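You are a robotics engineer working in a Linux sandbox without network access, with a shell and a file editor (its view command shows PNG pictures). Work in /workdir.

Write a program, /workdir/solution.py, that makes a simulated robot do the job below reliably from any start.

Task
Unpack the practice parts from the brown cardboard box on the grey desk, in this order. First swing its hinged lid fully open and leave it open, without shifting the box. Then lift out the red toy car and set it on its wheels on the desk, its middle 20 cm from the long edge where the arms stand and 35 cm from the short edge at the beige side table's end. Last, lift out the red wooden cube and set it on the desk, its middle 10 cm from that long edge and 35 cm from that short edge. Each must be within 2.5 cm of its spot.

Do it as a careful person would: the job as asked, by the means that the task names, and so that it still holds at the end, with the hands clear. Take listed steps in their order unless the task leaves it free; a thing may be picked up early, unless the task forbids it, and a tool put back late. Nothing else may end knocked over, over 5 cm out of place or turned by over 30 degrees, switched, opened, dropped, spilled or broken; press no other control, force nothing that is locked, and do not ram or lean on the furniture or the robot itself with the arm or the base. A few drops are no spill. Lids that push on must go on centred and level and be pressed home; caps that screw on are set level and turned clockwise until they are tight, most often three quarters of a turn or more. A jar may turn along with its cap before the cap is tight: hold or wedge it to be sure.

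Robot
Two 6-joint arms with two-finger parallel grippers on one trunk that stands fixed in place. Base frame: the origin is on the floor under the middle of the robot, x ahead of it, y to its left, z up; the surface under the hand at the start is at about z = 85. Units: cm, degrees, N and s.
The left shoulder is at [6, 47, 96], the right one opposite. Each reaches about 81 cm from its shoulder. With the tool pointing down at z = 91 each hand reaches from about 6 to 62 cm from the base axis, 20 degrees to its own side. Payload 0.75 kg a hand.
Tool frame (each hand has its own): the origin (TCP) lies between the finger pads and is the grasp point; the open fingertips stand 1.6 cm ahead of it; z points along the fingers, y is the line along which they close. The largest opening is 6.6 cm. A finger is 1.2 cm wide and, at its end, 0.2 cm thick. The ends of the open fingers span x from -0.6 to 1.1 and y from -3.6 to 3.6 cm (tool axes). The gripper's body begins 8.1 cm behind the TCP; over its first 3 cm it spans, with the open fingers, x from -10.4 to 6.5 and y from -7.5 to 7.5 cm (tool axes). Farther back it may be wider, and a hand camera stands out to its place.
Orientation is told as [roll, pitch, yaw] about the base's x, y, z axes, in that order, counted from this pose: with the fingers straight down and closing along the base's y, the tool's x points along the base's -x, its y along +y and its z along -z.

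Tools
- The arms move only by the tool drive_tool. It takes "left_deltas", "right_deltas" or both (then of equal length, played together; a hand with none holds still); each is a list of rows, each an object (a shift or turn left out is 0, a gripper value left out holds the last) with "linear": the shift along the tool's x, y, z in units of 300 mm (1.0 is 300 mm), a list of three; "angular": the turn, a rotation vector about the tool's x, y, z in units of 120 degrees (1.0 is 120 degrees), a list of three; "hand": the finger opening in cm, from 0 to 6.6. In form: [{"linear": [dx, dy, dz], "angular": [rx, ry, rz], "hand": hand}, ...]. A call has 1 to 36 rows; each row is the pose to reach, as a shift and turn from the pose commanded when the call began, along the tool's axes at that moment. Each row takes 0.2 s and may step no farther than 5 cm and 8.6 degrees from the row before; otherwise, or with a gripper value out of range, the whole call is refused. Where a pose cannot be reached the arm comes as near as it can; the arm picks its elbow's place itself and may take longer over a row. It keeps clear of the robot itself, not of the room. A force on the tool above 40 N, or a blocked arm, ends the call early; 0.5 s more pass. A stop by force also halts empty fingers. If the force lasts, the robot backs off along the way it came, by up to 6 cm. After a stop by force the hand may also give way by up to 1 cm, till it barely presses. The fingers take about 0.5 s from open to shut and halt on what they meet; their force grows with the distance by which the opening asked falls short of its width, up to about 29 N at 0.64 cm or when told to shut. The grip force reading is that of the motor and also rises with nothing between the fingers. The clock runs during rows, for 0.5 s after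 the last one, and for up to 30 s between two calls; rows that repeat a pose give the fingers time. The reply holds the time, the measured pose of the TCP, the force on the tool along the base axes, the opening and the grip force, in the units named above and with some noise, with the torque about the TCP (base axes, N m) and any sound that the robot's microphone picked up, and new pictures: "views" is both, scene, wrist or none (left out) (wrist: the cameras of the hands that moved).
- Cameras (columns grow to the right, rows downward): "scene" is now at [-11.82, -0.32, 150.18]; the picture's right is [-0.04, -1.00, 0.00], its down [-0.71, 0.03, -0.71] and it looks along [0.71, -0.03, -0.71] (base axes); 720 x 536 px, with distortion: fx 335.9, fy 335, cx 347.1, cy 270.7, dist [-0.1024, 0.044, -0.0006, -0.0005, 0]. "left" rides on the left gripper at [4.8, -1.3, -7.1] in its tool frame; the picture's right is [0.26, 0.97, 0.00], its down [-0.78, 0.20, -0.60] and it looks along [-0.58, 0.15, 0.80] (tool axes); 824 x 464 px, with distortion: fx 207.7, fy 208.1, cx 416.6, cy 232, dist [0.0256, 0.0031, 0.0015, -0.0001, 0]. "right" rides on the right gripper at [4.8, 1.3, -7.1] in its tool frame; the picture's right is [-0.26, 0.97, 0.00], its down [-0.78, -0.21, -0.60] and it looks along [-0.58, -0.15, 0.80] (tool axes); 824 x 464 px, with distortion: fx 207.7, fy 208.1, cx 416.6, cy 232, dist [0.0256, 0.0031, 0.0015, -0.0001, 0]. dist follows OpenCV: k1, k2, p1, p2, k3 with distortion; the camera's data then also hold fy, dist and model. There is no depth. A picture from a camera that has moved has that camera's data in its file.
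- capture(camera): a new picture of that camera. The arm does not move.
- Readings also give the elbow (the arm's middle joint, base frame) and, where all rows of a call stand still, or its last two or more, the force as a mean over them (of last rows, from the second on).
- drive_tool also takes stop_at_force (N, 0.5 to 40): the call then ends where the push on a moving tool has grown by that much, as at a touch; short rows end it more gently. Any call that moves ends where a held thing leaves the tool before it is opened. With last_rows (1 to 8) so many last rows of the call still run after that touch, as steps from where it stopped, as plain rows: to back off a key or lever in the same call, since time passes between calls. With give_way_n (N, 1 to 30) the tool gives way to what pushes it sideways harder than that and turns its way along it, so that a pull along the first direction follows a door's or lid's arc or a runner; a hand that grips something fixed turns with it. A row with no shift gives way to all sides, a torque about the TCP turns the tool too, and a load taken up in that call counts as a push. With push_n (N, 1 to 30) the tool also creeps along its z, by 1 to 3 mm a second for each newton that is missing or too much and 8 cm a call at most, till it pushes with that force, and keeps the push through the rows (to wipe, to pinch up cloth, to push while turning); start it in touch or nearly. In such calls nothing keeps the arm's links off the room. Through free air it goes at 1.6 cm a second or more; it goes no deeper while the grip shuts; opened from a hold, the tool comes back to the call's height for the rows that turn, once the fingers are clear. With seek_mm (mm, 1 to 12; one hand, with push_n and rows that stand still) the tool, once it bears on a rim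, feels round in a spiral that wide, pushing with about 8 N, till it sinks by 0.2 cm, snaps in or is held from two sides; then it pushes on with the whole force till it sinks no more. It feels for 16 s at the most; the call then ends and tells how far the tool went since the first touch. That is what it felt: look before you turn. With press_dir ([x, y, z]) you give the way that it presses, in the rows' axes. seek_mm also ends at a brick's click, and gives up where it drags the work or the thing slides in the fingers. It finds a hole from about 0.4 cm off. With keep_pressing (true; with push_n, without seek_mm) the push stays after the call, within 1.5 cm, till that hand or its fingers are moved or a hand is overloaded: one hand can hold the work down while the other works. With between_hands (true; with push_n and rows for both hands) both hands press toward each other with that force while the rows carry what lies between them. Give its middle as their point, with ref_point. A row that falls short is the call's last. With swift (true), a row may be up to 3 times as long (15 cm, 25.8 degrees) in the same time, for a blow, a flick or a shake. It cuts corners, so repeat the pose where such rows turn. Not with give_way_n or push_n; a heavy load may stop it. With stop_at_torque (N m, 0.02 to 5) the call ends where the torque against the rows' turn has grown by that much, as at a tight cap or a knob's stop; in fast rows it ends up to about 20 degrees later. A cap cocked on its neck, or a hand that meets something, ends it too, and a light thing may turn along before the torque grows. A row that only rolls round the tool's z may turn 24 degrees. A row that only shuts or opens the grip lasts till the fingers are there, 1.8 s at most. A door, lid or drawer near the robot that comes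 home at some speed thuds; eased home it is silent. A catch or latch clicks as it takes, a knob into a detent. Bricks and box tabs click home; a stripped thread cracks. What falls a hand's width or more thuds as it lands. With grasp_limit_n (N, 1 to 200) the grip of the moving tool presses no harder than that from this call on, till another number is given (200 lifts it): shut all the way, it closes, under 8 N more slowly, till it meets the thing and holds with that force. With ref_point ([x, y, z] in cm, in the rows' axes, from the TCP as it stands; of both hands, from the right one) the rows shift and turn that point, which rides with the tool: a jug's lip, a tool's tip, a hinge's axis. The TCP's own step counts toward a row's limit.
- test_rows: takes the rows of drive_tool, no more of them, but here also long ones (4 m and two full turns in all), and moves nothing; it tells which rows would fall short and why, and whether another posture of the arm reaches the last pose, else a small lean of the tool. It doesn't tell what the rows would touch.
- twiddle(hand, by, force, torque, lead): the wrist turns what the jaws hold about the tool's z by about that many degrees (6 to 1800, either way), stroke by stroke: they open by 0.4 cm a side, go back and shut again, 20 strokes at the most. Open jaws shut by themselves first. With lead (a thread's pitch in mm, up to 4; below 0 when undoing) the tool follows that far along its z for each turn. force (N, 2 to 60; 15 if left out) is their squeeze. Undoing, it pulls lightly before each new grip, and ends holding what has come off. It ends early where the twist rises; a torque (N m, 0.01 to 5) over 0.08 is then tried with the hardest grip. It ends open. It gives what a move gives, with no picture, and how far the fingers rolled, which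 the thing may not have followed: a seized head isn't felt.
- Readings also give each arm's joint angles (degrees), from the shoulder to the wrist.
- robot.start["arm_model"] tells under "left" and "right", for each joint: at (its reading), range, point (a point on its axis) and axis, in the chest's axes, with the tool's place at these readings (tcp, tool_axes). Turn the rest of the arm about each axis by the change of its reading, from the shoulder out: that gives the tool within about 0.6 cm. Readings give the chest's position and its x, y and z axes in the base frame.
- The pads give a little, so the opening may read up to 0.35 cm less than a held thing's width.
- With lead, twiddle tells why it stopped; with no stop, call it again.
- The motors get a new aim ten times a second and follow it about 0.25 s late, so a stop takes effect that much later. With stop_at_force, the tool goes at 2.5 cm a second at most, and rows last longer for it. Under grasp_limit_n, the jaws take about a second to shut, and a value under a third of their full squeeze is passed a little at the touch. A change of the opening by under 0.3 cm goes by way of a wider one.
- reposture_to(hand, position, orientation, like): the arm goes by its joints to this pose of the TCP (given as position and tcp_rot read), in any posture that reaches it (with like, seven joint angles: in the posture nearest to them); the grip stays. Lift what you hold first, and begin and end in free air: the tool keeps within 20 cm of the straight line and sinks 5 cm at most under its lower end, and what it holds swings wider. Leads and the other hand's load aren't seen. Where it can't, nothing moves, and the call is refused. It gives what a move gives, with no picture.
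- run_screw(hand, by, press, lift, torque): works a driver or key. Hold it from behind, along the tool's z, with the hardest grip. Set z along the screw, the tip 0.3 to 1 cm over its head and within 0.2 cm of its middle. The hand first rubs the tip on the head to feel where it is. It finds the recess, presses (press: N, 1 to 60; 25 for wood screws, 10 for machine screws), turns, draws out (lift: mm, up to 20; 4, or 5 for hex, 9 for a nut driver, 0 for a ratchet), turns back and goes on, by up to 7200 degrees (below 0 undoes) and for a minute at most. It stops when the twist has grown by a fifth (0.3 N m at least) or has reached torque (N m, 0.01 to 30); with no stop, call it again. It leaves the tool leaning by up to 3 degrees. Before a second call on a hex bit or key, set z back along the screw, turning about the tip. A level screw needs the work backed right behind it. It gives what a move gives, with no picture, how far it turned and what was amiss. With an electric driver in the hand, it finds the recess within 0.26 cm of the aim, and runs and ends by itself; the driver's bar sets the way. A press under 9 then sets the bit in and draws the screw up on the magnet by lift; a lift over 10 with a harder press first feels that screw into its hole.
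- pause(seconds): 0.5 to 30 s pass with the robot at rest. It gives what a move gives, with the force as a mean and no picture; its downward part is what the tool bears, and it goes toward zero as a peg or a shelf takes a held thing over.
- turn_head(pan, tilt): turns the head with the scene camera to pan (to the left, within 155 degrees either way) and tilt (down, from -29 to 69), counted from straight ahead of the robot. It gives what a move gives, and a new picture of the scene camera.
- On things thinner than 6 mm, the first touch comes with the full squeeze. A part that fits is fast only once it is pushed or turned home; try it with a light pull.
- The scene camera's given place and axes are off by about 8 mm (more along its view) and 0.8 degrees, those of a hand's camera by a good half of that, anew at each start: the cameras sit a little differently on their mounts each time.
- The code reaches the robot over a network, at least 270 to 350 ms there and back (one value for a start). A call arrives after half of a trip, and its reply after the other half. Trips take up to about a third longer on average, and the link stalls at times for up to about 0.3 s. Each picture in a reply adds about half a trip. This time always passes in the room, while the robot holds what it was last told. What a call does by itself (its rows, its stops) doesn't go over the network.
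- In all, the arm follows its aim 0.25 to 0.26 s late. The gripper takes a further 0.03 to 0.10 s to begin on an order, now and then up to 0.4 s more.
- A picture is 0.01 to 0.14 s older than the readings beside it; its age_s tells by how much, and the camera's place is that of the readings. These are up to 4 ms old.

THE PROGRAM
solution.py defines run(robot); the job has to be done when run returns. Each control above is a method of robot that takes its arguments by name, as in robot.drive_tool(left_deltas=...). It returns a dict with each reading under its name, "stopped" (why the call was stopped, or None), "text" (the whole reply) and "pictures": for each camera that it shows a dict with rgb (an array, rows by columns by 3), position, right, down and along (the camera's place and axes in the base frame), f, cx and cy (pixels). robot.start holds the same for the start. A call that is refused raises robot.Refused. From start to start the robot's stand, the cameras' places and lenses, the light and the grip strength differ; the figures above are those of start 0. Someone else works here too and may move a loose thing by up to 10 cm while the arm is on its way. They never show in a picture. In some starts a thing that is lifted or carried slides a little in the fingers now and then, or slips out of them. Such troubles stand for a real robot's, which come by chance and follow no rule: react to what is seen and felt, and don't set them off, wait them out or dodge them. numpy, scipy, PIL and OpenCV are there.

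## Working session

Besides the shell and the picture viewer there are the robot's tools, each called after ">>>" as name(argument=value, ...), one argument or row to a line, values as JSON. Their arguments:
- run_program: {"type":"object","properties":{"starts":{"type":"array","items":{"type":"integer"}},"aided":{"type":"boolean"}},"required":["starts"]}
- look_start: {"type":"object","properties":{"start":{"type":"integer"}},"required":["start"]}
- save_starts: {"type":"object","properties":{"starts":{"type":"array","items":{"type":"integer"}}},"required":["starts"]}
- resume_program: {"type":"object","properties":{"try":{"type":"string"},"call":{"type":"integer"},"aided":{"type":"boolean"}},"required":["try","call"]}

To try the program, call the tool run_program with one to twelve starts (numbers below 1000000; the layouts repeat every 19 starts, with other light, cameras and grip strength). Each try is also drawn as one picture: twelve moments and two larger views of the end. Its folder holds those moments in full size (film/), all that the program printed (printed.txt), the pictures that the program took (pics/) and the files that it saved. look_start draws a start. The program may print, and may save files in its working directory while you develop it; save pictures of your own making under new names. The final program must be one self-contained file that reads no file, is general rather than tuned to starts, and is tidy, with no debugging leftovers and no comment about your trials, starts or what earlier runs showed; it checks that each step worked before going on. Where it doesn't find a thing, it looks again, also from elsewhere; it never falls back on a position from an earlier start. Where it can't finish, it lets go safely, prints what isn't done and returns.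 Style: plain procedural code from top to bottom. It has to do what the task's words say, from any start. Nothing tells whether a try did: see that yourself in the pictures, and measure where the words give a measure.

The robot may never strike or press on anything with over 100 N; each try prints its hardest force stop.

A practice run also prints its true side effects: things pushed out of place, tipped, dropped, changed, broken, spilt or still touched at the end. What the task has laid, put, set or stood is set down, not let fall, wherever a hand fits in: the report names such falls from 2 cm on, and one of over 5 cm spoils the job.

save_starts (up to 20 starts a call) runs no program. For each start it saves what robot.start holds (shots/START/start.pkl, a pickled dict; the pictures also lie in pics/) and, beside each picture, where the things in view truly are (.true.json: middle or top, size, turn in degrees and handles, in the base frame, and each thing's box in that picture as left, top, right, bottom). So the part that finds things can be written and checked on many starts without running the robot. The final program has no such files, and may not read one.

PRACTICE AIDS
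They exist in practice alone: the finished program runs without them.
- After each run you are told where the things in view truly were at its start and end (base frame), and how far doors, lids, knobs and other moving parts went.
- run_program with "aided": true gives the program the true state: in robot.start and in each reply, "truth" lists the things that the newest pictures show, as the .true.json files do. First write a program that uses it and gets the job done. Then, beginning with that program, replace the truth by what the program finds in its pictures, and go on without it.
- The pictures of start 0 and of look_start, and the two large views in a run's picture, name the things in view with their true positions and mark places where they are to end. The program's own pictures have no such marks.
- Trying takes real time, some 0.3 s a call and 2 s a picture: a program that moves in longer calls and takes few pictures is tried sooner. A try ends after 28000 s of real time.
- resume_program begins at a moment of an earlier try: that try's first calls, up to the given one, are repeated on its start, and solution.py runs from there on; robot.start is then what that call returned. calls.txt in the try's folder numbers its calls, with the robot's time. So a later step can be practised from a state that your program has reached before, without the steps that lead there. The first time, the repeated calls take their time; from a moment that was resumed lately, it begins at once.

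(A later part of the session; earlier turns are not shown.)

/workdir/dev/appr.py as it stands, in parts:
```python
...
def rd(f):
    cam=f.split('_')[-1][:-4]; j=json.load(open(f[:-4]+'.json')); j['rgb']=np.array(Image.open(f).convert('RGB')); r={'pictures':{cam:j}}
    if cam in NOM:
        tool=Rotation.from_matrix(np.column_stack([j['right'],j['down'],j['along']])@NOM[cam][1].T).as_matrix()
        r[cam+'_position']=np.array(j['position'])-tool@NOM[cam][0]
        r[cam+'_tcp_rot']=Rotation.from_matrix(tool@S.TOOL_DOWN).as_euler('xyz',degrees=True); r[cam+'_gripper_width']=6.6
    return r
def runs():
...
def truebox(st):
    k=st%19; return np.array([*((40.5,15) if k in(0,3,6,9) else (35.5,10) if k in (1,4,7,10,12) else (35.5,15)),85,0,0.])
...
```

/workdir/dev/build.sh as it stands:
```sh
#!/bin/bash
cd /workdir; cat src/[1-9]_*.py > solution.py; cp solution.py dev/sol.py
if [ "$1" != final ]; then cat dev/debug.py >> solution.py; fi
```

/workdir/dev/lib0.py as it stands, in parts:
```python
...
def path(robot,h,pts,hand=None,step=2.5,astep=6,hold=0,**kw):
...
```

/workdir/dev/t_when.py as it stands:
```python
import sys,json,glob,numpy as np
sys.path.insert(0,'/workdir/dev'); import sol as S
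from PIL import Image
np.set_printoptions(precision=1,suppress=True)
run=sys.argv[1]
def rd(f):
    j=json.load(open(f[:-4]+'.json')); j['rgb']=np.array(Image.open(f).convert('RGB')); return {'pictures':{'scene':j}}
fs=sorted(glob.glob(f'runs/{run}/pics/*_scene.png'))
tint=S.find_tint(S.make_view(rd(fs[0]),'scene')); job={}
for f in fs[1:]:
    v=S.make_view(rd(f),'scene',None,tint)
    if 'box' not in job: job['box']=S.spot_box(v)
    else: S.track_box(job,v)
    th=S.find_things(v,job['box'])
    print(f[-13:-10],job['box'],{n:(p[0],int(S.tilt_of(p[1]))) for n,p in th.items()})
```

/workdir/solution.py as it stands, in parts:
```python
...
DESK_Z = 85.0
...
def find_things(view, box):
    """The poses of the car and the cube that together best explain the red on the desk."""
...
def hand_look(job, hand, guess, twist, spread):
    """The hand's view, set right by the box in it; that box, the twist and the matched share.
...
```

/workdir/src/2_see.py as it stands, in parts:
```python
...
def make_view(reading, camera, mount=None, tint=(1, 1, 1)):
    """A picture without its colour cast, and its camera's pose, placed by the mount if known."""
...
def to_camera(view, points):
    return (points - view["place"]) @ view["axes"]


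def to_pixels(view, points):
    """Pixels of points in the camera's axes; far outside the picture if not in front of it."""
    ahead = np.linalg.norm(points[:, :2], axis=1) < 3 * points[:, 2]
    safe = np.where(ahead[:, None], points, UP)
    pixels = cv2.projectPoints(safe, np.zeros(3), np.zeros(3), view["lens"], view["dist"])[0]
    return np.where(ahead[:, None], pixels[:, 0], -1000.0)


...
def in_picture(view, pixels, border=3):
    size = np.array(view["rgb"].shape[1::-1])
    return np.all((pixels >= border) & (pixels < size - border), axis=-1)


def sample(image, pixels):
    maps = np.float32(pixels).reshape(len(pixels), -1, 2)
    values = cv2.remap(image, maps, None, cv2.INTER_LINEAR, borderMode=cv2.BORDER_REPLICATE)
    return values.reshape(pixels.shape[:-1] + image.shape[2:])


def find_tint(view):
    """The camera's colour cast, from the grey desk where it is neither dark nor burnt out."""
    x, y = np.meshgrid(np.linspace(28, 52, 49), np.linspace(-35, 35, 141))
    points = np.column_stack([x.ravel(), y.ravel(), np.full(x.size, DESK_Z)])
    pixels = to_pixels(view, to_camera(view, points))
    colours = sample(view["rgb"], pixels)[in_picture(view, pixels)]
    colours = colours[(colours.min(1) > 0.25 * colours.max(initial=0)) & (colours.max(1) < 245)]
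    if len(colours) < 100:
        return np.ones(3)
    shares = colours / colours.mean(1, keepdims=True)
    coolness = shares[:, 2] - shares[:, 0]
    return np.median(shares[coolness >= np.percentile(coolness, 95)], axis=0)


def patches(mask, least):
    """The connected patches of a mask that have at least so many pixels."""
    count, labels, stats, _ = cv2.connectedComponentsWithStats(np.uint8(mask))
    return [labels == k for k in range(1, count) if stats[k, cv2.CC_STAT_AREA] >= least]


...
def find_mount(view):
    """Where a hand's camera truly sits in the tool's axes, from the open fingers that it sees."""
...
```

```bash
cd /workdir && python3 - <<'E'
p='src/2_see.py'; s=open(p).read()
old=s[s.index("def find_tint"):s.index("def patches")]
new='''def find_tint(view):
    """The camera's colour cast, from the cooler part of the grey desk before the robot.

    Bright light washes the cast out. A hand works in its own shadow, so it goes by the coolest.
    """
    x, y = np.meshgrid(np.linspace(28, 52, 49), np.linspace(-35, 35, 141))
    points = np.column_stack([x.ravel(), y.ravel(), np.full(x.size, DESK_Z)])
    pixels = to_pixels(view, to_camera(view, points))
    colours = sample(view["rgb"], pixels)[in_picture(view, pixels)]
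    colours = colours[colours.min(1) > 0.25 * colours.max(initial=0)]
    if len(colours) < 150:
        return np.ones(3)
    shares = colours / colours.mean(1, keepdims=True)
    coolness = shares[:, 2] - shares[:, 0]
    cool = coolness >= np.percentile(coolness, 98 if view["fingers"] else 50)
    return np.median(shares[cool], axis=0)


'''
open(p,'w').write(s.replace(old,new))
E
bash dev/build.sh final; awk 'length>100' solution.py; cd dev; python3 t_head2.py | tail -10 | head -6
cat > t_down.py <<'E'
import os; os.environ['OMP_NUM_THREADS']=os.environ['OPENBLAS_NUM_THREADS']='1'
import multiprocessing as mp
from appr import *
import cv2; cv2.setNumThreads(1)
import solution_v4 as O
def one(item):
    dl,st,d,h,fs=item; r0=rd(d+f'/pics/000_{h}.png'); m=S.find_mount(S.make_view(r0,h))[0]; txt=f'{st} {h} {dl:.2f}'
    for f,full in ((fs[0],1),(fs[3],0)):
        o=[]
        for M in (O,S):
            job={'tint':{h:M.find_tint(M.make_view(r0,h))},'mount':{h:m},'now':rd(f)}; b=truebox(st)+[4.7 if st==37434 else .5,0,0,0,150]
            v,box,tw,sh=M.hand_look(job,h,b,np.zeros(3),M.LID_KNOWN); th=M.find_things(v,box) if full else {}
            o.append((sh,box,th))
        txt+=f' | sh {o[0][0]:.2f} {o[1][0]:.2f} dbox {np.linalg.norm(o[0][1][:3]-o[1][1][:3]):.2f} '+' '.join(f'{n} {np.linalg.norm(o[0][2][n][0]-o[1][2][n][0]):.2f}' if n in o[0][2] and n in o[1][2] else f'{n} only {"old" if n in o[0][2] else "new"}' for n in {*o[0][2],*o[1][2]})
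    return txt
if __name__=='__main__':
    I=[]
    for st,(d,a) in runs().items():
        for h in S.HANDS:
            fs=sorted(glob.glob(d+f'/pics/*_{h}.png'))[1:]; sc=sorted(glob.glob(d+'/pics/*_scene.png'))
            if len(sc)<5: continue
            fs=[f for f in fs if os.path.basename(f)>os.path.basename(sc[3])]
            if len(fs)<4: continue
            v=S.make_view(rd(d+f'/pics/000_{h}.png'),h); a,b=O.find_tint(v),S.find_tint(v); I.append((np.log(b[2]/b[0]*a[0]/a[2]),st,d,h,fs))
    I.sort(key=lambda i:-i[0])
    with mp.Pool(2) as p: print('\n'.join(p.map(one,I[:14],1)))
E
timeout 480 python3 t_down.py
```

```text
57 [ 0.13  0.43 -0.23  0.65] [ 0.13  0.42 -0.23  0.65] [200. 205. 223.]
33030 [ 0.07  1.32 -0.68  0.81] [ 0.07  1.33 -0.67  0.82] [181. 181. 189.]
12 [ 0.05  0.23 -0.73  0.8 ] [ 0.05  0.23 -0.74  0.8 ] [185. 190. 195.]
4 [ 0.06 -0.43  0.25 -0.79] [ 0.06 -0.43  0.25 -0.79] [202. 200. 212.]
30828 [ 0.16 -0.32 -0.69  0.77] [ 0.16 -0.32 -0.69  0.77] [171. 182. 198.]
mean [ 0.11 -0.07 -0.08  0.06  0.11 -0.07 -0.08  0.07] sd [0.07 0.83 0.24 0.4  0.07 0.83 0.24 0.4 ]
9909 right 0.19 | sh 0.81 0.87 dbox 0.08 cube 0.08 car 0.11 | sh 0.60 0.75 dbox 0.23 
9909 left 0.12 | sh 0.89 0.93 dbox 0.06 cube 0.01 car 1.88 | sh 0.81 0.81 dbox 0.03 
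1101 left 0.10 | sh 0.97 0.89 dbox 0.01 cube 0.01 car 0.06 | sh 0.84 0.82 dbox 0.03 
16515 right 0.10 | sh 0.93 0.89 dbox 0.07 cube 0.08 car 0.06 | sh 0.61 0.63 dbox 0.02 
16515 left 0.06 | sh 0.98 0.97 dbox 0.07 cube 0.05 car 1.35 | sh 0.86 0.86 dbox 0.02 
49 right 0.06 | sh 0.89 0.87 dbox 0.03 cube 0.02 car 0.05 | sh 0.59 0.62 dbox 0.01 
66 left 0.06 | sh 0.84 0.84 dbox 0.05 cube 0.04 car 1.02 | sh 0.86 0.87 dbox 0.05 
58 left 0.06 | sh 0.86 0.98 dbox 0.43 cube 0.32 car 3.28 | sh 0.85 0.84 dbox 0.01 
49 left 0.05 | sh 0.84 0.85 dbox 0.02 cube 0.08 car 3.76 | sh 0.88 0.87 dbox 0.03 
62 right 0.05 | sh 0.87 0.80 dbox 0.08 cube 0.18 car 0.10 | sh 0.65 0.64 dbox 0.02 
62 left 0.05 | sh 0.92 0.90 dbox 0.06 cube 0.04 | sh 0.85 0.85 dbox 0.03 
55 left 0.05 | sh 0.89 0.90 dbox 0.02 cube 0.01 car 0.02 | sh 0.85 0.85 dbox 0.01 
20919 right 0.04 | sh 0.84 0.85 dbox 0.02 cube 0.02 car 0.02 | sh 0.62 0.64 dbox 0.18 
20919 left 0.04 | sh 0.97 0.91 dbox 0.13 cube 0.11 | sh 0.83 0.83 dbox 0.01 
```

```bash
cd /workdir && bash dev/build.sh final && cp solution.py dev/solution_v5.py && grep -c -E "truth|pickle" solution.py
```

```text
0
```

>>> run_program(
  starts=[37434,9909,1101,16515],
  aided=false,
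)

```text
start 37434: the program ran to its end; ended at 238 s after 79 calls; force stops 0; side effects: none; picture: runs/052_start37434/film.png
truly, at the start (base frame, cm): mailer box lid middle [34.4, 10.0, 89.3], turned to -0.0 degrees (shut 0.0, open 150.0); grey desk front strip top [33.5, 20.0, 85.0], turned -90.0 degrees; cardboard mailer box middle [35.5, 10.0, 87.2], turned -90.0 degrees; pendant reset key middle [60.2, 1.6, 89.7], slid to -0.0 (shut 0.0, open 0.2)
truly, at the end (base frame, cm): mailer box lid middle [46.4, 10.1, 93.1], turned to 150.0 degrees (shut 0.0, open 150.0); toy car middle [41.2, -15.7, 86.6], turned -90.0 degrees; grey desk front strip top [33.5, 20.0, 85.0], turned -90.0 degrees; wooden cube middle [30.3, -16.2, 87.0], turned 28.0 degrees; toy car wheel middle [41.2, -18.3, 85.7], turned to -17.5 degrees (shut 0.0, open 360.0); toy car wheel middle [41.2, -13.0, 85.7], turned to -0.4 degrees (shut 0.0, open 360.0); cardboard mailer box middle [36.0, 10.0, 87.2], turned -89.0 degrees; board eraser middle [56.0, 61.5, 86.5], turned -6.0 degrees
truly, parts that move: mailer box lid turns from 0 (shut) to 150 (open) degrees: -0 at the start, -0 to 150 on the way, 150 at the end; pendant reset key slides from 0 (shut) to 2 (open) mm: -0 at the start, -0 to -0 on the way, -0 at the end; toy car wheel turns from 0 (shut) to 360 (open) degrees: 0.7 at the start, 0.7 to 0.7 on the way, 0.7 at the end; toy car wheel turns from 0 (shut) to 360 (open) degrees: 0.6 at the start, 0.6 to 0.6 on the way, 0.6 at the end; toy car wheel turns from 0 (shut) to 360 (open) degrees: 0.8 at the start, 0.8 to 2.5 on the way, 2.5 at the end; pendant teach switch turns from 0 (shut) to 70 (open) degrees: 0 at the start, 0 to 0 on the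 way, 0 at the end; emergency stop button slides from 0 (shut) to 4 (open) mm: 0 at the start, 0 to 0 on the way, 0 at the end; toy car wheel turns from 0 (shut) to 360 (open) degrees: 2.4 at the start, 2.4 to 2.4 on the way, 2.4 at the end
Once more: the cube has moved
Done: the lid is open, and the car and the cube are on their spots.

start 9909: the program ran to its end; ended at 184 s after 70 calls; force stops 0; side effects: none; picture: runs/052_start9909/film.png
truly, at the start (base frame, cm): mailer box lid middle [34.4, 10.0, 89.3], turned to -0.0 degrees (shut 0.0, open 150.0); grey desk front strip top [33.5, 20.0, 85.0], turned -90.0 degrees; cardboard mailer box middle [35.5, 10.0, 87.2], turned -90.0 degrees; pendant reset key middle [60.2, 1.6, 89.7], slid to -0.0 (shut 0.0, open 0.2); teach pendant middle [64.9, 3.7, 88.1], turned -89.0 degrees
truly, at the end (base frame, cm): mailer box lid middle [46.4, 10.0, 93.1], turned to 150.0 degrees (shut 0.0, open 150.0); toy car middle [41.5, -14.9, 86.6], turned -91.0 degrees; grey desk front strip top [33.5, 20.0, 85.0], turned -90.0 degrees; wooden cube middle [30.3, -15.1, 87.0], turned -148.0 degrees; toy car wheel middle [41.4, -17.6, 85.7], turned to -15.4 degrees (shut 0.0, open 360.0); cardboard mailer box middle [35.9, 10.0, 87.2], turned -90.0 degrees; board eraser middle [56.0, 61.5, 86.5], turned -6.0 degrees
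truly, parts that move: mailer box lid turns from 0 (shut) to 150 (open) degrees: -0 at the start, -0 to 150 on the way, 150 at the end; pendant reset key slides from 0 (shut) to 2 (open) mm: -0 at the start, -0 to -0 on the way, -0 at the end; toy car wheel turns from 0 (shut) to 360 (open) degrees: 1.7 at the start, -15.4 to 3.1 on the way, -15.4 at the end; pendant teach switch turns from 0 (shut) to 70 (open) degrees: 0 at the start, 0 to 0 on the way, 0 at the end; emergency stop button slides from 0 (shut) to 4 (open) mm: 0 at the start, 0 to 0 on the way, 0 at the end; laptop space bar slides from 0 (shut) to 2 (open) mm: -0 at the start, -0 to -0 on the way, -0 at the end; toy car wheel turns from 0 (shut) to 360 (open) degrees: 3.1 at the start, 3.1 to 3.1 on the way, 3.1 at the end; toy car wheel turns from 0 (shut) to 360 (open) degrees: 3.2 at the start, 3.2 to 3.2 on the way, 3.2 at the end
Done: the lid is open, and the car and the cube are on their spots.

start 1101: the program ran to its end; ended at 188 s after 70 calls; force stops 0; side effects: none; picture: runs/052_start1101/film.png
truly, at the start (base frame, cm): mailer box lid middle [34.4, 15.0, 89.3], turned to -0.0 degrees (shut 0.0, open 150.0); grey desk front strip top [33.5, 25.0, 85.0], turned -90.0 degrees; cardboard mailer box middle [35.5, 15.0, 87.2], turned -90.0 degrees; pendant reset key middle [60.2, 6.6, 89.7], slid to -0.0 (shut 0.0, open 0.2); teach pendant middle [64.9, 8.7, 88.1], turned -89.0 degrees
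truly, at the end (base frame, cm): mailer box lid middle [46.5, 14.9, 93.1], turned to 150.0 degrees (shut 0.0, open 150.0); toy car middle [41.0, -9.7, 86.6], turned -90.0 degrees; grey desk front strip top [33.5, 25.0, 85.0], turned -90.0 degrees; wooden cube middle [30.1, -9.8, 87.0], turned -132.0 degrees; cardboard mailer box middle [36.0, 14.8, 87.2], turned -89.0 degrees; toy car wheel middle [40.9, -12.4, 85.7], turned to -21.7 degrees (shut 0.0, open 360.0); board eraser middle [56.0, 66.5, 86.5], turned -6.0 degrees
truly, parts that move: mailer box lid turns from 0 (shut) to 150 (open) degrees: -0 at the start, -0 to 150 on the way, 150 at the end; pendant reset key slides from 0 (shut) to 2 (open) mm: -0 at the start, -0 to -0 on the way, -0 at the end; toy car wheel turns from 0 (shut) to 360 (open) degrees: 4.1 at the start, -21.7 to 4.1 on the way, -21.7 at the end; pendant teach switch turns from 0 (shut) to 70 (open) degrees: 0 at the start, 0 to 0 on the way, 0 at the end; emergency stop button slides from 0 (shut) to 4 (open) mm: 0 at the start, 0 to 0 on the way, 0 at the end; toy car wheel turns from 0 (shut) to 360 (open) degrees: 0.8 at the start, 0.8 to 0.8 on the way, 0.8 at the end; toy car wheel turns from 0 (shut) to 360 (open) degrees: 1.2 at the start, 1.2 to 1.2 on the way, 1.2 at the end; toy car wheel turns from 0 (shut) to 360 (open) degrees: -4.1 at the start, -4.1 to -4.1 on the way, -4.1 at the end
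Done: the lid is open, and the car and the cube are on their spots.

start 16515: the program ran to its end; ended at 175 s after 70 calls; force stops 0; side effects: none; picture: runs/052_start16515/film.png
truly, at the start (base frame, cm): mailer box lid middle [34.4, 10.0, 89.3], turned to -0.0 degrees (shut 0.0, open 150.0); grey desk front strip top [33.5, 20.0, 85.0], turned -90.0 degrees; cardboard mailer box middle [35.5, 10.0, 87.2], turned -90.0 degrees; pendant reset key middle [60.2, 1.6, 89.7], slid to -0.0 (shut 0.0, open 0.2)
truly, at the end (base frame, cm): mailer box lid middle [46.5, 9.9, 93.1], turned to 150.0 degrees (shut 0.0, open 150.0); toy car middle [41.3, -14.7, 86.6], turned -91.0 degrees; grey desk front strip top [33.5, 20.0, 85.0], turned -90.0 degrees; wooden cube middle [29.9, -14.6, 87.0], turned -149.0 degrees; toy car wheel middle [41.3, -17.3, 85.7], turned to -0.1 degrees (shut 0.0, open 360.0); toy car wheel middle [41.4, -12.0, 85.7], turned to -4.3 degrees (shut 0.0, open 360.0); cardboard mailer box middle [36.1, 9.9, 87.2], turned -90.0 degrees; board eraser middle [56.0, 61.5, 86.5], turned -6.0 degrees
truly, parts that move: mailer box lid turns from 0 (shut) to 150 (open) degrees: -0 at the start, -0 to 150 on the way, 150 at the end; pendant reset key slides from 0 (shut) to 2 (open) mm: -0 at the start, -0 to -0 on the way, -0 at the end; toy car wheel turns from 0 (shut) to 360 (open) degrees: 0.8 at the start, -1.5 to 0.8 on the way, -1.5 at the end; pendant teach switch turns from 0 (shut) to 70 (open) degrees: 0 at the start, 0 to 0 on the way, 0 at the end; emergency stop button slides from 0 (shut) to 4 (open) mm: 0 at the start, 0 to 0 on the way, 0 at the end; laptop space bar slides from 0 (shut) to 2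 (open) mm: -0 at the start, -0 to -0 on the way, -0 at the end; toy car wheel turns from 0 (shut) to 360 (open) degrees: -1.5 at the start, -1.5 to -1.5 on the way, -1.5 at the end; toy car wheel turns from 0 (shut) to 360 (open) degrees: -1.4 at the start, -1.4 to -1.4 on the way, -1.4 at the end
Done: the lid is open, and the car and the cube are on their spots.
```

```bash
cd /workdir && cmp solution.py dev/solution_v5.py && echo same && ls runs | tail -5
```

```text
same
050_start37434
052_start1101
052_start16515
052_start37434
052_start9909
```

>>> run_program(
  starts=[40737,41838,42939,44040,45141,46242,47343,48444,49545,50646,51747,52848],
  aided=false,
)

```text
start 40737: the program ran to its end; ended at 240 s after 89 calls; force stops 0; side effects: none; picture: runs/053_start40737/film.png
truly, at the start (base frame, cm): mailer box lid middle [34.4, 10.0, 89.3], turned to -0.0 degrees (shut 0.0, open 150.0); grey desk front strip top [33.5, 20.0, 85.0], turned -90.0 degrees; cardboard mailer box middle [35.5, 10.0, 87.2], turned -90.0 degrees; pendant reset key middle [60.2, 1.6, 89.7], slid to -0.0 (shut 0.0, open 0.2)
truly, at the end (base frame, cm): mailer box lid middle [46.4, 10.0, 93.1], turned to 150.0 degrees (shut 0.0, open 150.0); toy car middle [41.2, -14.5, 86.6], turned -91.0 degrees; grey desk front strip top [33.5, 20.0, 85.0], turned -90.0 degrees; wooden cube middle [31.1, -14.4, 87.0], turned -150.0 degrees; toy car wheel middle [41.1, -17.1, 85.7], turned to -23.4 degrees (shut 0.0, open 360.0); toy car wheel middle [41.2, -11.8, 85.7], turned to -10.4 degrees (shut 0.0, open 360.0); cardboard mailer box middle [35.9, 9.9, 87.2], turned -90.0 degrees; board eraser middle [56.0, 61.5, 86.5], turned -6.0 degrees
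truly, parts that move: mailer box lid turns from 0 (shut) to 150 (open) degrees: -0 at the start, -0 to 150 on the way, 150 at the end; pendant reset key slides from 0 (shut) to 2 (open) mm: -0 at the start, -0 to -0 on the way, -0 at the end; toy car wheel turns from 0 (shut) to 360 (open) degrees: 2.8 at the start, 2.8 to 2.8 on the way, 2.8 at the end; toy car wheel turns from 0 (shut) to 360 (open) degrees: 2.8 at the start, 2.8 to 2.8 on the way, 2.8 at the end; toy car wheel turns from 0 (shut) to 360 (open) degrees: 2.7 at the start, 2.7 to 2.7 on the way, 2.7 at the end; pendant teach switch turns from 0 (shut) to 70 (open) degrees: 0 at the start, 0 to 0 on the way, 0 at the end; emergency stop button slides from 0 (shut) to 4 (open) mm: 0 at the start, 0 to 0 on the way, 0 at the end; laptop space bar slides from 0 (shut) to 2 (open) mm: -0 at the start, -0 to -0 on the way, -0 at the end
Done: the lid is open, and the car and the cube are on their spots.

start 41838: the program ran to its end; ended at 196 s after 66 calls; force stops 0; side effects: none; picture: runs/053_start41838/film.png
truly, at the start (base frame, cm): mailer box lid middle [39.4, 15.0, 89.3], turned to -0.0 degrees (shut 0.0, open 150.0); grey desk front strip top [38.5, 25.0, 85.0], turned -90.0 degrees; cardboard mailer box middle [40.5, 15.0, 87.2], turned -90.0 degrees; pendant reset key middle [65.2, 6.6, 89.7], slid to -0.0 (shut 0.0, open 0.2)
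truly, at the end (base frame, cm): mailer box lid middle [51.7, 15.0, 93.1], turned to 150.0 degrees (shut 0.0, open 150.0); toy car middle [46.2, -10.3, 86.6], turned -91.0 degrees; grey desk front strip top [38.5, 25.0, 85.0], turned -90.0 degrees; wooden cube middle [34.7, -9.7, 87.0], turned -149.0 degrees; cardboard mailer box middle [41.2, 15.0, 87.2], turned -90.0 degrees; toy car wheel middle [46.2, -12.9, 85.7], turned to 2.6 degrees (shut 0.0, open 360.0); toy car wheel middle [46.2, -7.6, 85.7], turned to -10.8 degrees (shut 0.0, open 360.0)
truly, parts that move: mailer box lid turns from 0 (shut) to 150 (open) degrees: -0 at the start, -0 to 150 on the way, 150 at the end; pendant reset key slides from 0 (shut) to 2 (open) mm: -0 at the start, -0 to -0 on the way, -0 at the end; toy car wheel turns from 0 (shut) to 360 (open) degrees: 0.7 at the start, -0.7 to 0.7 on the way, -0.7 at the end; pendant teach switch turns from 0 (shut) to 70 (open) degrees: 0 at the start, 0 to 0 on the way, 0 at the end; emergency stop button slides from 0 (shut) to 4 (open) mm: 0 at the start, 0 to 0 on the way, 0 at the end; laptop space bar slides from 0 (shut) to 2 (open) mm: -0 at the start, -0 to -0 on the way, -0 at the end; toy car wheel turns from 0 (shut) to 360 (open) degrees: -0.7 at the start, -0.7 to -0.7 on the way, -0.7 at the end; toy car wheel turns from 0 (shut) to 360 (open) degrees: -0.3 at the start, -0.3 to -0.3 on the way, -0.3 at the end
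Done: the lid is open, and the car and the cube are on their spots.

start 42939: the program ran to its end; ended at 192 s after 68 calls; force stops 0; side effects: none; picture: runs/053_start42939/film.png
truly, at the start (base frame, cm): mailer box lid middle [34.4, 15.0, 89.3], turned to -0.0 degrees (shut 0.0, open 150.0); grey desk front strip top [33.5, 25.0, 85.0], turned -90.0 degrees; cardboard mailer box middle [35.5, 15.0, 87.2], turned -90.0 degrees; pendant reset key middle [60.2, 6.6, 89.7], slid to -0.0 (shut 0.0, open 0.2)
truly, at the end (base frame, cm): mailer box lid middle [46.4, 14.9, 93.1], turned to 150.0 degrees (shut 0.0, open 150.0); toy car middle [41.1, -9.9, 86.6], turned -90.0 degrees; grey desk front strip top [33.5, 25.0, 85.0], turned -90.0 degrees; wooden cube middle [30.5, -10.3, 87.0], turned -149.0 degrees; cardboard mailer box middle [36.0, 14.8, 87.2], turned -90.0 degrees; toy car wheel middle [41.1, -12.6, 85.7], turned to -5.7 degrees (shut 0.0, open 360.0); toy car wheel middle [41.1, -7.3, 85.7], turned to -13.3 degrees (shut 0.0, open 360.0); board eraser middle [56.0, 66.5, 86.5], turned -6.0 degrees
truly, parts that move: mailer box lid turns from 0 (shut) to 150 (open) degrees: -0 at the start, -0 to 150 on the way, 150 at the end; pendant reset key slides from 0 (shut) to 2 (open) mm: -0 at the start, -0 to -0 on the way, -0 at the end; toy car wheel turns from 0 (shut) to 360 (open) degrees: 1.2 at the start, -0.7 to 1.2 on the way, -0.7 at the end; pendant teach switch turns from 0 (shut) to 70 (open) degrees: 0 at the start, 0 to 0 on the way, 0 at the end; emergency stop button slides from 0 (shut) to 4 (open) mm: 0 at the start, 0 to 0 on the way, 0 at the end; laptop space bar slides from 0 (shut) to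 2 (open) mm: -0 at the start, -0 to -0 on the way, -0 at the end; toy car wheel turns from 0 (shut) to 360 (open) degrees: -0.7 at the start, -0.7 to -0.7 on the way, -0.7 at the end; toy car wheel turns from 0 (shut) to 360 (open) degrees: -0.6 at the start, -0.6 to -0.6 on the way, -0.6 at the end
Done: the lid is open, and the car and the cube are on their spots.

start 44040: the program ran to its end; ended at 181 s after 65 calls; force stops 0; side effects: none; picture: runs/053_start44040/film.png
truly, at the start (base frame, cm): mailer box lid middle [34.4, 15.0, 89.3], turned to -0.0 degrees (shut 0.0, open 150.0); grey desk front strip top [33.5, 25.0, 85.0], turned -90.0 degrees; cardboard mailer box middle [35.5, 15.0, 87.2], turned -90.0 degrees; pendant reset key middle [60.2, 6.6, 89.7], slid to -0.0 (shut 0.0, open 0.2)
truly, at the end (base frame, cm): mailer box lid middle [46.5, 14.9, 93.1], turned to 150.0 degrees (shut 0.0, open 150.0); toy car middle [41.0, -9.4, 86.6], turned -89.0 degrees; grey desk front strip top [33.5, 25.0, 85.0], turned -90.0 degrees; wooden cube middle [30.8, -10.0, 87.0], turned -148.0 degrees; cardboard mailer box middle [36.1, 14.9, 87.2], turned -90.0 degrees; toy car wheel middle [41.1, -12.1, 85.7], turned to 1.7 degrees (shut 0.0, open 360.0); board eraser middle [56.0, 66.5, 86.5], turned -6.0 degrees
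truly, parts that move: mailer box lid turns from 0 (shut) to 150 (open) degrees: -0 at the start, -0 to 150 on the way, 150 at the end; pendant reset key slides from 0 (shut) to 2 (open) mm: -0 at the start, -0 to -0 on the way, -0 at the end; toy car wheel turns from 0 (shut) to 360 (open) degrees: 0.3 at the start, 0.3 to 0.3 on the way, 0.3 at the end; toy car wheel turns from 0 (shut) to 360 (open) degrees: 0.2 at the start, 0.2 to 0.2 on the way, 0.2 at the end; toy car wheel turns from 0 (shut) to 360 (open) degrees: -1 at the start, -1 to 1.7 on the way, 1.7 at the end; pendant teach switch turns from 0 (shut) to 70 (open) degrees: 0 at the start, 0 to 0 on the way, 0 at the end; emergency stop button slides from 0 (shut) to 4 (open) mm: 0 at the start, 0 to 0 on the way, 0 at the end; laptop space bar slides from 0 (shut) to 2 (open) mm: -0 at the start, -0 to -0 on the way, -0 at the end
Done: the lid is open, and the car and the cube are on their spots.

start 45141: the program ran to its end; ended at 200 s after 70 calls; force stops 0; side effects: none; picture: runs/053_start45141/film.png
truly, at the start (base frame, cm): mailer box lid middle [34.4, 15.0, 89.3], turned to -0.0 degrees (shut 0.0, open 150.0); grey desk front strip top [33.5, 25.0, 85.0], turned -90.0 degrees; cardboard mailer box middle [35.5, 15.0, 87.2], turned -90.0 degrees; pendant reset key middle [60.2, 6.6, 89.7], slid to -0.0 (shut 0.0, open 0.2); teach pendant middle [64.9, 8.7, 88.1], turned -89.0 degrees
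truly, at the end (base frame, cm): mailer box lid middle [46.6, 14.9, 93.1], turned to 150.0 degrees (shut 0.0, open 150.0); toy car middle [41.2, -10.7, 86.6], turned -89.0 degrees; grey desk front strip top [33.5, 25.0, 85.0], turned -90.0 degrees; wooden cube middle [30.0, -10.5, 87.0], turned -133.0 degrees; cardboard mailer box middle [36.1, 14.9, 87.2], turned -90.0 degrees; toy car wheel middle [41.3, -13.4, 85.7], turned to 1.2 degrees (shut 0.0, open 360.0); toy car wheel middle [41.2, -8.1, 85.7], turned to -10.1 degrees (shut 0.0, open 360.0); board eraser middle [56.0, 66.5, 86.5], turned -6.0 degrees
truly, parts that move: mailer box lid turns from 0 (shut) to 150 (open) degrees: -0 at the start, -0 to 150 on the way, 150 at the end; pendant reset key slides from 0 (shut) to 2 (open) mm: -0 at the start, -0 to -0 on the way, -0 at the end; toy car wheel turns from 0 (shut) to 360 (open) degrees: 1.8 at the start, -0.3 to 1.8 on the way, -0.2 at the end; toy car wheel turns from 0 (shut) to 360 (open) degrees: -0.2 at the start, -1.1 to -0.2 on the way, -1.1 at the end; toy car wheel turns from 0 (shut) to 360 (open) degrees: 0 at the start, -1.1 to 0 on the way, -1.1 at the end; pendant teach switch turns from 0 (shut) to 70 (open) degrees: 0 at the start, 0 to 0 on the way, 0 at the end; emergency stop button slides from 0 (shut) to 4 (open) mm: 0 at the start, 0 to 0 on the way, 0 at the end; laptop space bar slides from 0 (shut) to 2 (open) mm: -0 at the start, -0 to -0 on the way, -0 at the end
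Done: the lid is open, and the car and the cube are on their spots.

start 46242: the program ran to its end; ended at 225 s after 76 calls; force stops 0; side effects: none; picture: runs/053_start46242/film.png
truly, at the start (base frame, cm): mailer box lid middle [34.4, 15.0, 89.3], turned to -0.0 degrees (shut 0.0, open 150.0); grey desk front strip top [33.5, 25.0, 85.0], turned -90.0 degrees; cardboard mailer box middle [35.5, 15.0, 87.2], turned -90.0 degrees; pendant reset key middle [60.2, 6.6, 89.7], slid to -0.0 (shut 0.0, open 0.2); teach pendant middle [64.9, 8.7, 88.1], turned -89.0 degrees
truly, at the end (base frame, cm): mailer box lid middle [46.4, 15.0, 93.1], turned to 150.0 degrees (shut 0.0, open 150.0); toy car middle [40.9, -9.4, 86.6], turned -91.0 degrees; grey desk front strip top [33.5, 25.0, 85.0], turned -90.0 degrees; wooden cube middle [31.0, -9.6, 87.0], turned -150.0 degrees; cardboard mailer box middle [36.0, 14.9, 87.2], turned -90.0 degrees; toy car wheel middle [40.8, -12.1, 85.7], turned to -25.1 degrees (shut 0.0, open 360.0); toy car wheel middle [40.9, -6.8, 85.7], turned to 16.7 degrees (shut 0.0, open 360.0); board eraser middle [56.0, 66.5, 86.5], turned -6.0 degrees
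truly, parts that move: mailer box lid turns from 0 (shut) to 150 (open) degrees: -0 at the start, -0 to 150 on the way, 150 at the end; pendant reset key slides from 0 (shut) to 2 (open) mm: -0 at the start, -0 to -0 on the way, -0 at the end; toy car wheel turns from 0 (shut) to 360 (open) degrees: -0 at the start, -0 to -0 on the way, -0 at the end; toy car wheel turns from 0 (shut) to 360 (open) degrees: 0.2 at the start, 0.2 to 0.2 on the way, 0.2 at the end; toy car wheel turns from 0 (shut) to 360 (open) degrees: -2.6 at the start, -2.6 to -2.4 on the way, -2.4 at the end; pendant teach switch turns from 0 (shut) to 70 (open) degrees: 0 at the start, 0 to 0 on the way, 0 at the end; toy car wheel turns from 0 (shut) to 360 (open) degrees: -2.4 at the start, -2.4 to -2.4 on the way, -2.4 at the end; toy car wheel turns from 0 (shut) to 360 (open) degrees: -2.2 at the start, -2.2 to -2.1 on the way, -2.1 at the end
Once more: the cube is not where it was
Done: the lid is open, and the car and the cube are on their spots.

start 47343: the program ran to its end; ended at 216 s after 75 calls; force stops 0; side effects: none; picture: runs/053_start47343/film.png
truly, at the start (base frame, cm): mailer box lid middle [34.4, 15.0, 89.3], turned to -0.0 degrees (shut 0.0, open 150.0); grey desk front strip top [33.5, 25.0, 85.0], turned -90.0 degrees; cardboard mailer box middle [35.5, 15.0, 87.2], turned -90.0 degrees; pendant reset key middle [60.2, 6.6, 89.7], slid to -0.0 (shut 0.0, open 0.2); teach pendant middle [64.9, 8.7, 88.1], turned -89.0 degrees
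truly, at the end (base frame, cm): mailer box lid middle [46.6, 15.0, 93.1], turned to 150.0 degrees (shut 0.0, open 150.0); toy car middle [40.9, -9.1, 86.6], turned -89.0 degrees; grey desk front strip top [33.5, 25.0, 85.0], turned -90.0 degrees; wooden cube middle [30.8, -9.8, 87.0], turned -147.0 degrees; cardboard mailer box middle [36.1, 14.9, 87.2], turned -89.0 degrees; toy car wheel middle [41.0, -11.7, 85.7], turned to -19.0 degrees (shut 0.0, open 360.0); board eraser middle [56.0, 66.5, 86.5], turned -6.0 degrees
truly, parts that move: mailer box lid turns from 0 (shut) to 150 (open) degrees: -0 at the start, -0 to 150 on the way, 150 at the end; pendant reset key slides from 0 (shut) to 2 (open) mm: -0 at the start, -0 to -0 on the way, -0 at the end; toy car wheel turns from 0 (shut) to 360 (open) degrees: 1.8 at the start, -19 to 1.8 on the way, -19 at the end; pendant teach switch turns from 0 (shut) to 70 (open) degrees: 0 at the start, 0 to 0 on the way, 0 at the end; emergency stop button slides from 0 (shut) to 4 (open) mm: 0 at the start, 0 to 0 on the way, 0 at the end; laptop space bar slides from 0 (shut) to 2 (open) mm: -0 at the start, -0 to -0 on the way, -0 at the end; toy car wheel turns from 0 (shut) to 360 (open) degrees: 1.3 at the start, 1.3 to 1.3 on the way, 1.3 at the end; toy car wheel turns from 0 (shut) to 360 (open) degrees: 1.5 at the start, 1.5 to 1.5 on the way, 1.5 at the end
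Once more: the cube has moved
Done: the lid is open, and the car and the cube are on their spots.

start 48444: the program ran to its end; ended at 203 s after 72 calls; force stops 0; side effects: none; picture: runs/053_start48444/film.png
truly, at the start (base frame, cm): mailer box lid middle [34.4, 15.0, 89.3], turned to -0.0 degrees (shut 0.0, open 150.0); grey desk front strip top [33.5, 25.0, 85.0], turned -90.0 degrees; cardboard mailer box middle [35.5, 15.0, 87.2], turned -90.0 degrees; pendant reset key middle [60.2, 6.6, 89.7], slid to -0.0 (shut 0.0, open 0.2); teach pendant middle [64.9, 8.7, 88.1], turned -89.0 degrees
truly, at the end (base frame, cm): mailer box lid middle [46.4, 14.9, 93.1], turned to 150.0 degrees (shut 0.0, open 150.0); toy car middle [40.7, -9.5, 86.6], turned -92.0 degrees; grey desk front strip top [33.5, 25.0, 85.0], turned -90.0 degrees; wooden cube middle [29.8, -9.5, 87.0], turned -135.0 degrees; cardboard mailer box middle [36.0, 14.9, 87.2], turned -90.0 degrees; toy car wheel middle [40.7, -12.2, 85.7], turned to -18.1 degrees (shut 0.0, open 360.0); board eraser middle [56.0, 66.5, 86.5], turned -6.0 degrees
truly, parts that move: mailer box lid turns from 0 (shut) to 150 (open) degrees: -0 at the start, -0 to 150 on the way, 150 at the end; pendant reset key slides from 0 (shut) to 2 (open) mm: -0 at the start, -0 to -0 on the way, -0 at the end; toy car wheel turns from 0 (shut) to 360 (open) degrees: 1 at the start, -18.1 to 1 on the way, -18.1 at the end; pendant teach switch turns from 0 (shut) to 70 (open) degrees: 0 at the start, 0 to 0 on the way, 0 at the end; emergency stop button slides from 0 (shut) to 4 (open) mm: 0 at the start, 0 to 0 on the way, 0 at the end; laptop space bar slides from 0 (shut) to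 2 (open) mm: -0 at the start, -0 to -0 on the way, -0 at the end; toy car wheel turns from 0 (shut) to 360 (open) degrees: -2.4 at the start, -3.4 to -2.4 on the way, -3.4 at the end; toy car wheel turns from 0 (shut) to 360 (open) degrees: -1.8 at the start, -2.7 to -1.8 on the way, -2.7 at the end
Done: the lid is open, and the car and the cube are on their spots.

start 49545: the program ran to its end; ended at 191 s after 71 calls; force stops 0; side effects: none; picture: runs/053_start49545/film.png
truly, at the start (base frame, cm): mailer box lid middle [34.4, 10.0, 89.3], turned to -0.0 degrees (shut 0.0, open 150.0); grey desk front strip top [33.5, 20.0, 85.0], turned -90.0 degrees; cardboard mailer box middle [35.5, 10.0, 87.2], turned -90.0 degrees; pendant reset key middle [60.2, 1.6, 89.7], slid to -0.0 (shut 0.0, open 0.2)
truly, at the end (base frame, cm): mailer box lid middle [46.6, 9.9, 93.1], turned to 150.0 degrees (shut 0.0, open 150.0); toy car middle [40.9, -15.0, 86.6], turned -90.0 degrees; grey desk front strip top [33.5, 20.0, 85.0], turned -90.0 degrees; wooden cube middle [31.1, -15.5, 87.0], turned -163.0 degrees; toy car wheel middle [40.9, -17.7, 85.7], turned to -0.7 degrees (shut 0.0, open 360.0); toy car wheel middle [40.9, -12.4, 85.7], turned to 10.7 degrees (shut 0.0, open 360.0); cardboard mailer box middle [36.1, 9.8, 87.2], turned -90.0 degrees; board eraser middle [56.0, 61.5, 86.5], turned -6.0 degrees
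truly, parts that move: mailer box lid turns from 0 (shut) to 150 (open) degrees: -0 at the start, -0 to 150 on the way, 150 at the end; pendant reset key slides from 0 (shut) to 2 (open) mm: -0 at the start, -0 to -0 on the way, -0 at the end; toy car wheel turns from 0 (shut) to 360 (open) degrees: 1.1 at the start, -3.8 to 1.1 on the way, -3.8 at the end; pendant teach switch turns from 0 (shut) to 70 (open) degrees: 0 at the start, 0 to 0 on the way, 0 at the end; emergency stop button slides from 0 (shut) to 4 (open) mm: 0 at the start, 0 to 0 on the way, 0 at the end; laptop space bar slides from 0 (shut) to 2 (open) mm: -0 at the start, -0 to -0 on the way, -0 at the end; toy car wheel turns from 0 (shut) to 360 (open) degrees: -3.4 at the start, -3.4 to -3.4 on the way, -3.4 at the end; toy car wheel turns from 0 (shut) to 360 (open) degrees: -3.8 at the start, -3.8 to -3.8 on the way, -3.8 at the end
Done: the lid is open, and the car and the cube are on their spots.

start 50646: the program ran to its end; ended at 186 s after 69 calls; force stops 0; side effects: none; picture: runs/053_start50646/film.png
truly, at the start (base frame, cm): mailer box lid middle [34.4, 15.0, 89.3], turned to -0.0 degrees (shut 0.0, open 150.0); grey desk front strip top [33.5, 25.0, 85.0], turned -90.0 degrees; cardboard mailer box middle [35.5, 15.0, 87.2], turned -90.0 degrees; pendant reset key middle [60.2, 6.6, 89.7], slid to -0.0 (shut 0.0, open 0.2); teach pendant middle [64.9, 8.7, 88.1], turned -89.0 degrees
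truly, at the end (base frame, cm): mailer box lid middle [46.6, 15.0, 93.1], turned to 150.0 degrees (shut 0.0, open 150.0); toy car middle [41.5, -10.9, 86.6], turned -90.0 degrees; grey desk front strip top [33.5, 25.0, 85.0], turned -90.0 degrees; wooden cube middle [31.1, -10.8, 87.0], turned -148.0 degrees; cardboard mailer box middle [36.1, 14.8, 87.2], turned -89.0 degrees; toy car wheel middle [41.5, -13.6, 85.7], turned to 7.9 degrees (shut 0.0, open 360.0); toy car wheel middle [41.5, -8.3, 85.7], turned to -15.8 degrees (shut 0.0, open 360.0); board eraser middle [56.0, 66.5, 86.5], turned -6.0 degrees
truly, parts that move: mailer box lid turns from 0 (shut) to 150 (open) degrees: -0 at the start, -0 to 150 on the way, 150 at the end; pendant reset key slides from 0 (shut) to 2 (open) mm: -0 at the start, -0 to -0 on the way, -0 at the end; toy car wheel turns from 0 (shut) to 360 (open) degrees: 1.6 at the start, 0.5 to 1.6 on the way, 0.5 at the end; pendant teach switch turns from 0 (shut) to 70 (open) degrees: 0 at the start, 0 to 0 on the way, 0 at the end; emergency stop button slides from 0 (shut) to 4 (open) mm: 0 at the start, 0 to 0 on the way, 0 at the end; laptop space bar slides from 0 (shut) to 2 (open) mm: -0 at the start, -0 to -0 on the way, -0 at the end; toy car wheel turns from 0 (shut) to 360 (open) degrees: 0.5 at the start, 0.5 to 0.5 on the way, 0.5 at the end; toy car wheel turns from 0 (shut) to 360 (open) degrees: 0.5 at the start, 0.5 to 0.5 on the way, 0.5 at the end
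Done: the lid is open, and the car and the cube are on their spots.

start 51747: the program ran to its end; ended at 196 s after 71 calls; force stops 0; side effects: none; picture: runs/053_start51747/film.png
truly, at the start (base frame, cm): mailer box lid middle [34.4, 10.0, 89.3], turned to -0.0 degrees (shut 0.0, open 150.0); grey desk front strip top [33.5, 20.0, 85.0], turned -90.0 degrees; cardboard mailer box middle [35.5, 10.0, 87.2], turned -90.0 degrees; pendant reset key middle [60.2, 1.6, 89.7], slid to -0.0 (shut 0.0, open 0.2)
truly, at the end (base frame, cm): mailer box lid middle [46.5, 10.1, 93.1], turned to 150.0 degrees (shut 0.0, open 150.0); toy car middle [41.4, -14.8, 86.6], turned -91.0 degrees; grey desk front strip top [33.5, 20.0, 85.0], turned -90.0 degrees; wooden cube middle [30.6, -14.3, 87.0], turned -149.0 degrees; toy car wheel middle [41.3, -17.4, 85.7], turned to -12.0 degrees (shut 0.0, open 360.0); toy car wheel middle [41.5, -12.1, 85.7], turned to 5.7 degrees (shut 0.0, open 360.0); cardboard mailer box middle [36.1, 9.9, 87.2], turned -89.0 degrees; board eraser middle [56.0, 61.5, 86.5], turned -6.0 degrees
truly, parts that move: mailer box lid turns from 0 (shut) to 150 (open) degrees: -0 at the start, -0 to 150 on the way, 150 at the end; pendant reset key slides from 0 (shut) to 2 (open) mm: -0 at the start, -0 to -0 on the way, -0 at the end; toy car wheel turns from 0 (shut) to 360 (open) degrees: 2.9 at the start, 2.4 to 2.9 on the way, 2.7 at the end; pendant teach switch turns from 0 (shut) to 70 (open) degrees: 0 at the start, 0 to 0 on the way, 0 at the end; emergency stop button slides from 0 (shut) to 4 (open) mm: 0 at the start, 0 to 0 on the way, 0 at the end; laptop space bar slides from 0 (shut) to 2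 (open) mm: -0 at the start, -0 to -0 on the way, -0 at the end; toy car wheel turns from 0 (shut) to 360 (open) degrees: 2.8 at the start, -1.8 to 2.8 on the way, -1.8 at the end; toy car wheel turns from 0 (shut) to 360 (open) degrees: 2.7 at the start, -2.1 to 2.7 on the way, -2.1 at the end
Done: the lid is open, and the car and the cube are on their spots.

start 52848: the program ran to its end; ended at 189 s after 68 calls; force stops 0; side effects: none; picture: runs/053_start52848/film.png
truly, at the start (base frame, cm): mailer box lid middle [39.4, 15.0, 89.3], turned to -0.0 degrees (shut 0.0, open 150.0); grey desk front strip top [38.5, 25.0, 85.0], turned -90.0 degrees; cardboard mailer box middle [40.5, 15.0, 87.2], turned -90.0 degrees; pendant reset key middle [65.2, 6.6, 89.7], slid to -0.0 (shut 0.0, open 0.2)
truly, at the end (base frame, cm): mailer box lid middle [51.3, 14.9, 93.1], turned to 150.0 degrees (shut 0.0, open 150.0); toy car middle [46.2, -10.2, 86.6], turned -91.0 degrees; grey desk front strip top [38.5, 25.0, 85.0], turned -90.0 degrees; wooden cube middle [36.0, -9.9, 87.0], turned -149.0 degrees; cardboard mailer box middle [40.9, 14.9, 87.2], turned -90.0 degrees; toy car wheel middle [46.2, -12.9, 85.7], turned to 17.6 degrees (shut 0.0, open 360.0); toy car wheel middle [46.3, -7.6, 85.7], turned to -7.6 degrees (shut 0.0, open 360.0)
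truly, parts that move: mailer box lid turns from 0 (shut) to 150 (open) degrees: -0 at the start, -0 to 150 on the way, 150 at the end; pendant reset key slides from 0 (shut) to 2 (open) mm: -0 at the start, -0 to -0 on the way, -0 at the end; toy car wheel turns from 0 (shut) to 360 (open) degrees: 0.9 at the start, -2.2 to 0.9 on the way, -2.2 at the end; pendant teach switch turns from 0 (shut) to 70 (open) degrees: 0 at the start, 0 to 0 on the way, 0 at the end; emergency stop button slides from 0 (shut) to 4 (open) mm: 0 at the start, 0 to 0 on the way, 0 at the end; laptop space bar slides from 0 (shut) to 2 (open) mm: -0 at the start, -0 to -0 on the way, -0 at the end; toy car wheel turns from 0 (shut) to 360 (open) degrees: -2.2 at the start, -2.2 to -2.2 on the way, -2.2 at the end; toy car wheel turns from 0 (shut) to 360 (open) degrees: -2.1 at the start, -2.1 to -2.1 on the way, -2.1 at the end
Done: the lid is open, and the car and the cube are on their spots.
```

View /workdir/runs/053_start40737/film.png

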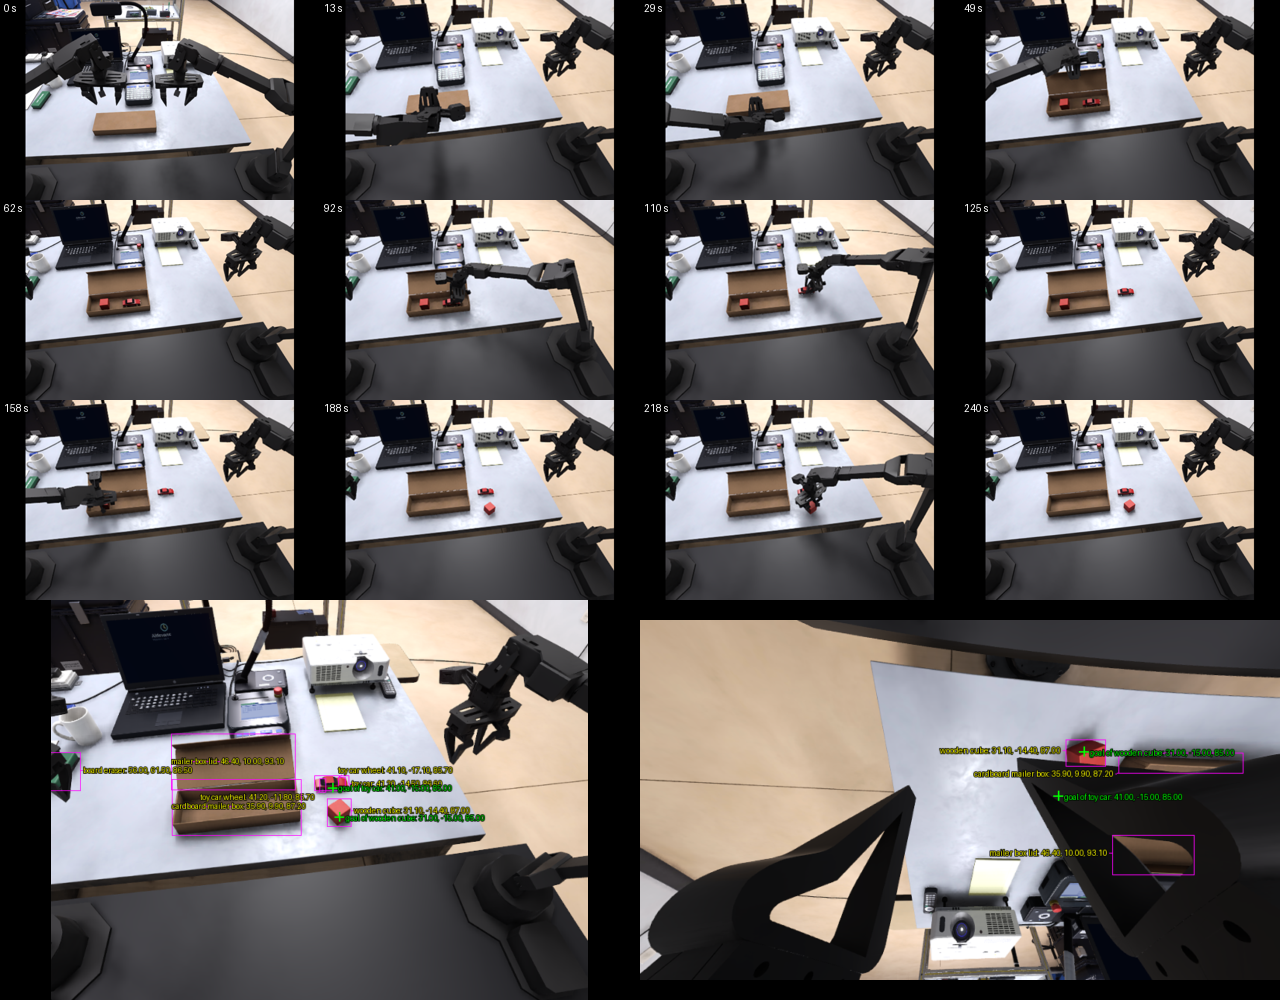

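```bash
cd /workdir && cmp solution.py dev/solution_v5.py && cmp solution.py runs/053_start40737/solution.py && echo "same as tried"; awk 'length>100' solution.py | wc -l; grep -n -i -E "truth|pickle|[^_a-z]open\(|debug|imwrite|trial|\bstart [0-9]" solution.py; cp solution.py dev/sol.py; python3 dev/t_when.py 053_start40737 | cut -c1-170; grep -h "Once more\|Backing" runs/05[23]_*/printed.txt | sort | uniq -c; grep -l -E "left the tool|slipped out" runs/04[69]_*/printed.txt | wc -l
```

```text
same as tried
0
001 [34.9 10.1 86.6 -0.7  0. ] {}
003 [34.9 10.  86.6 -0.7  0. ] {}
032 [185.4  56.4  86.6  -2.   -0. ] {}
063 [185.4  56.5  86.6  -2.8  -0. ] {}
090 [185.4  56.7  86.6  -2.7  -0. ] {}
115 [185.4  56.5  86.6  -2.3  -0. ] {}
      2 Once more: the cube has moved
      1 Once more: the cube is not where it was
7
```

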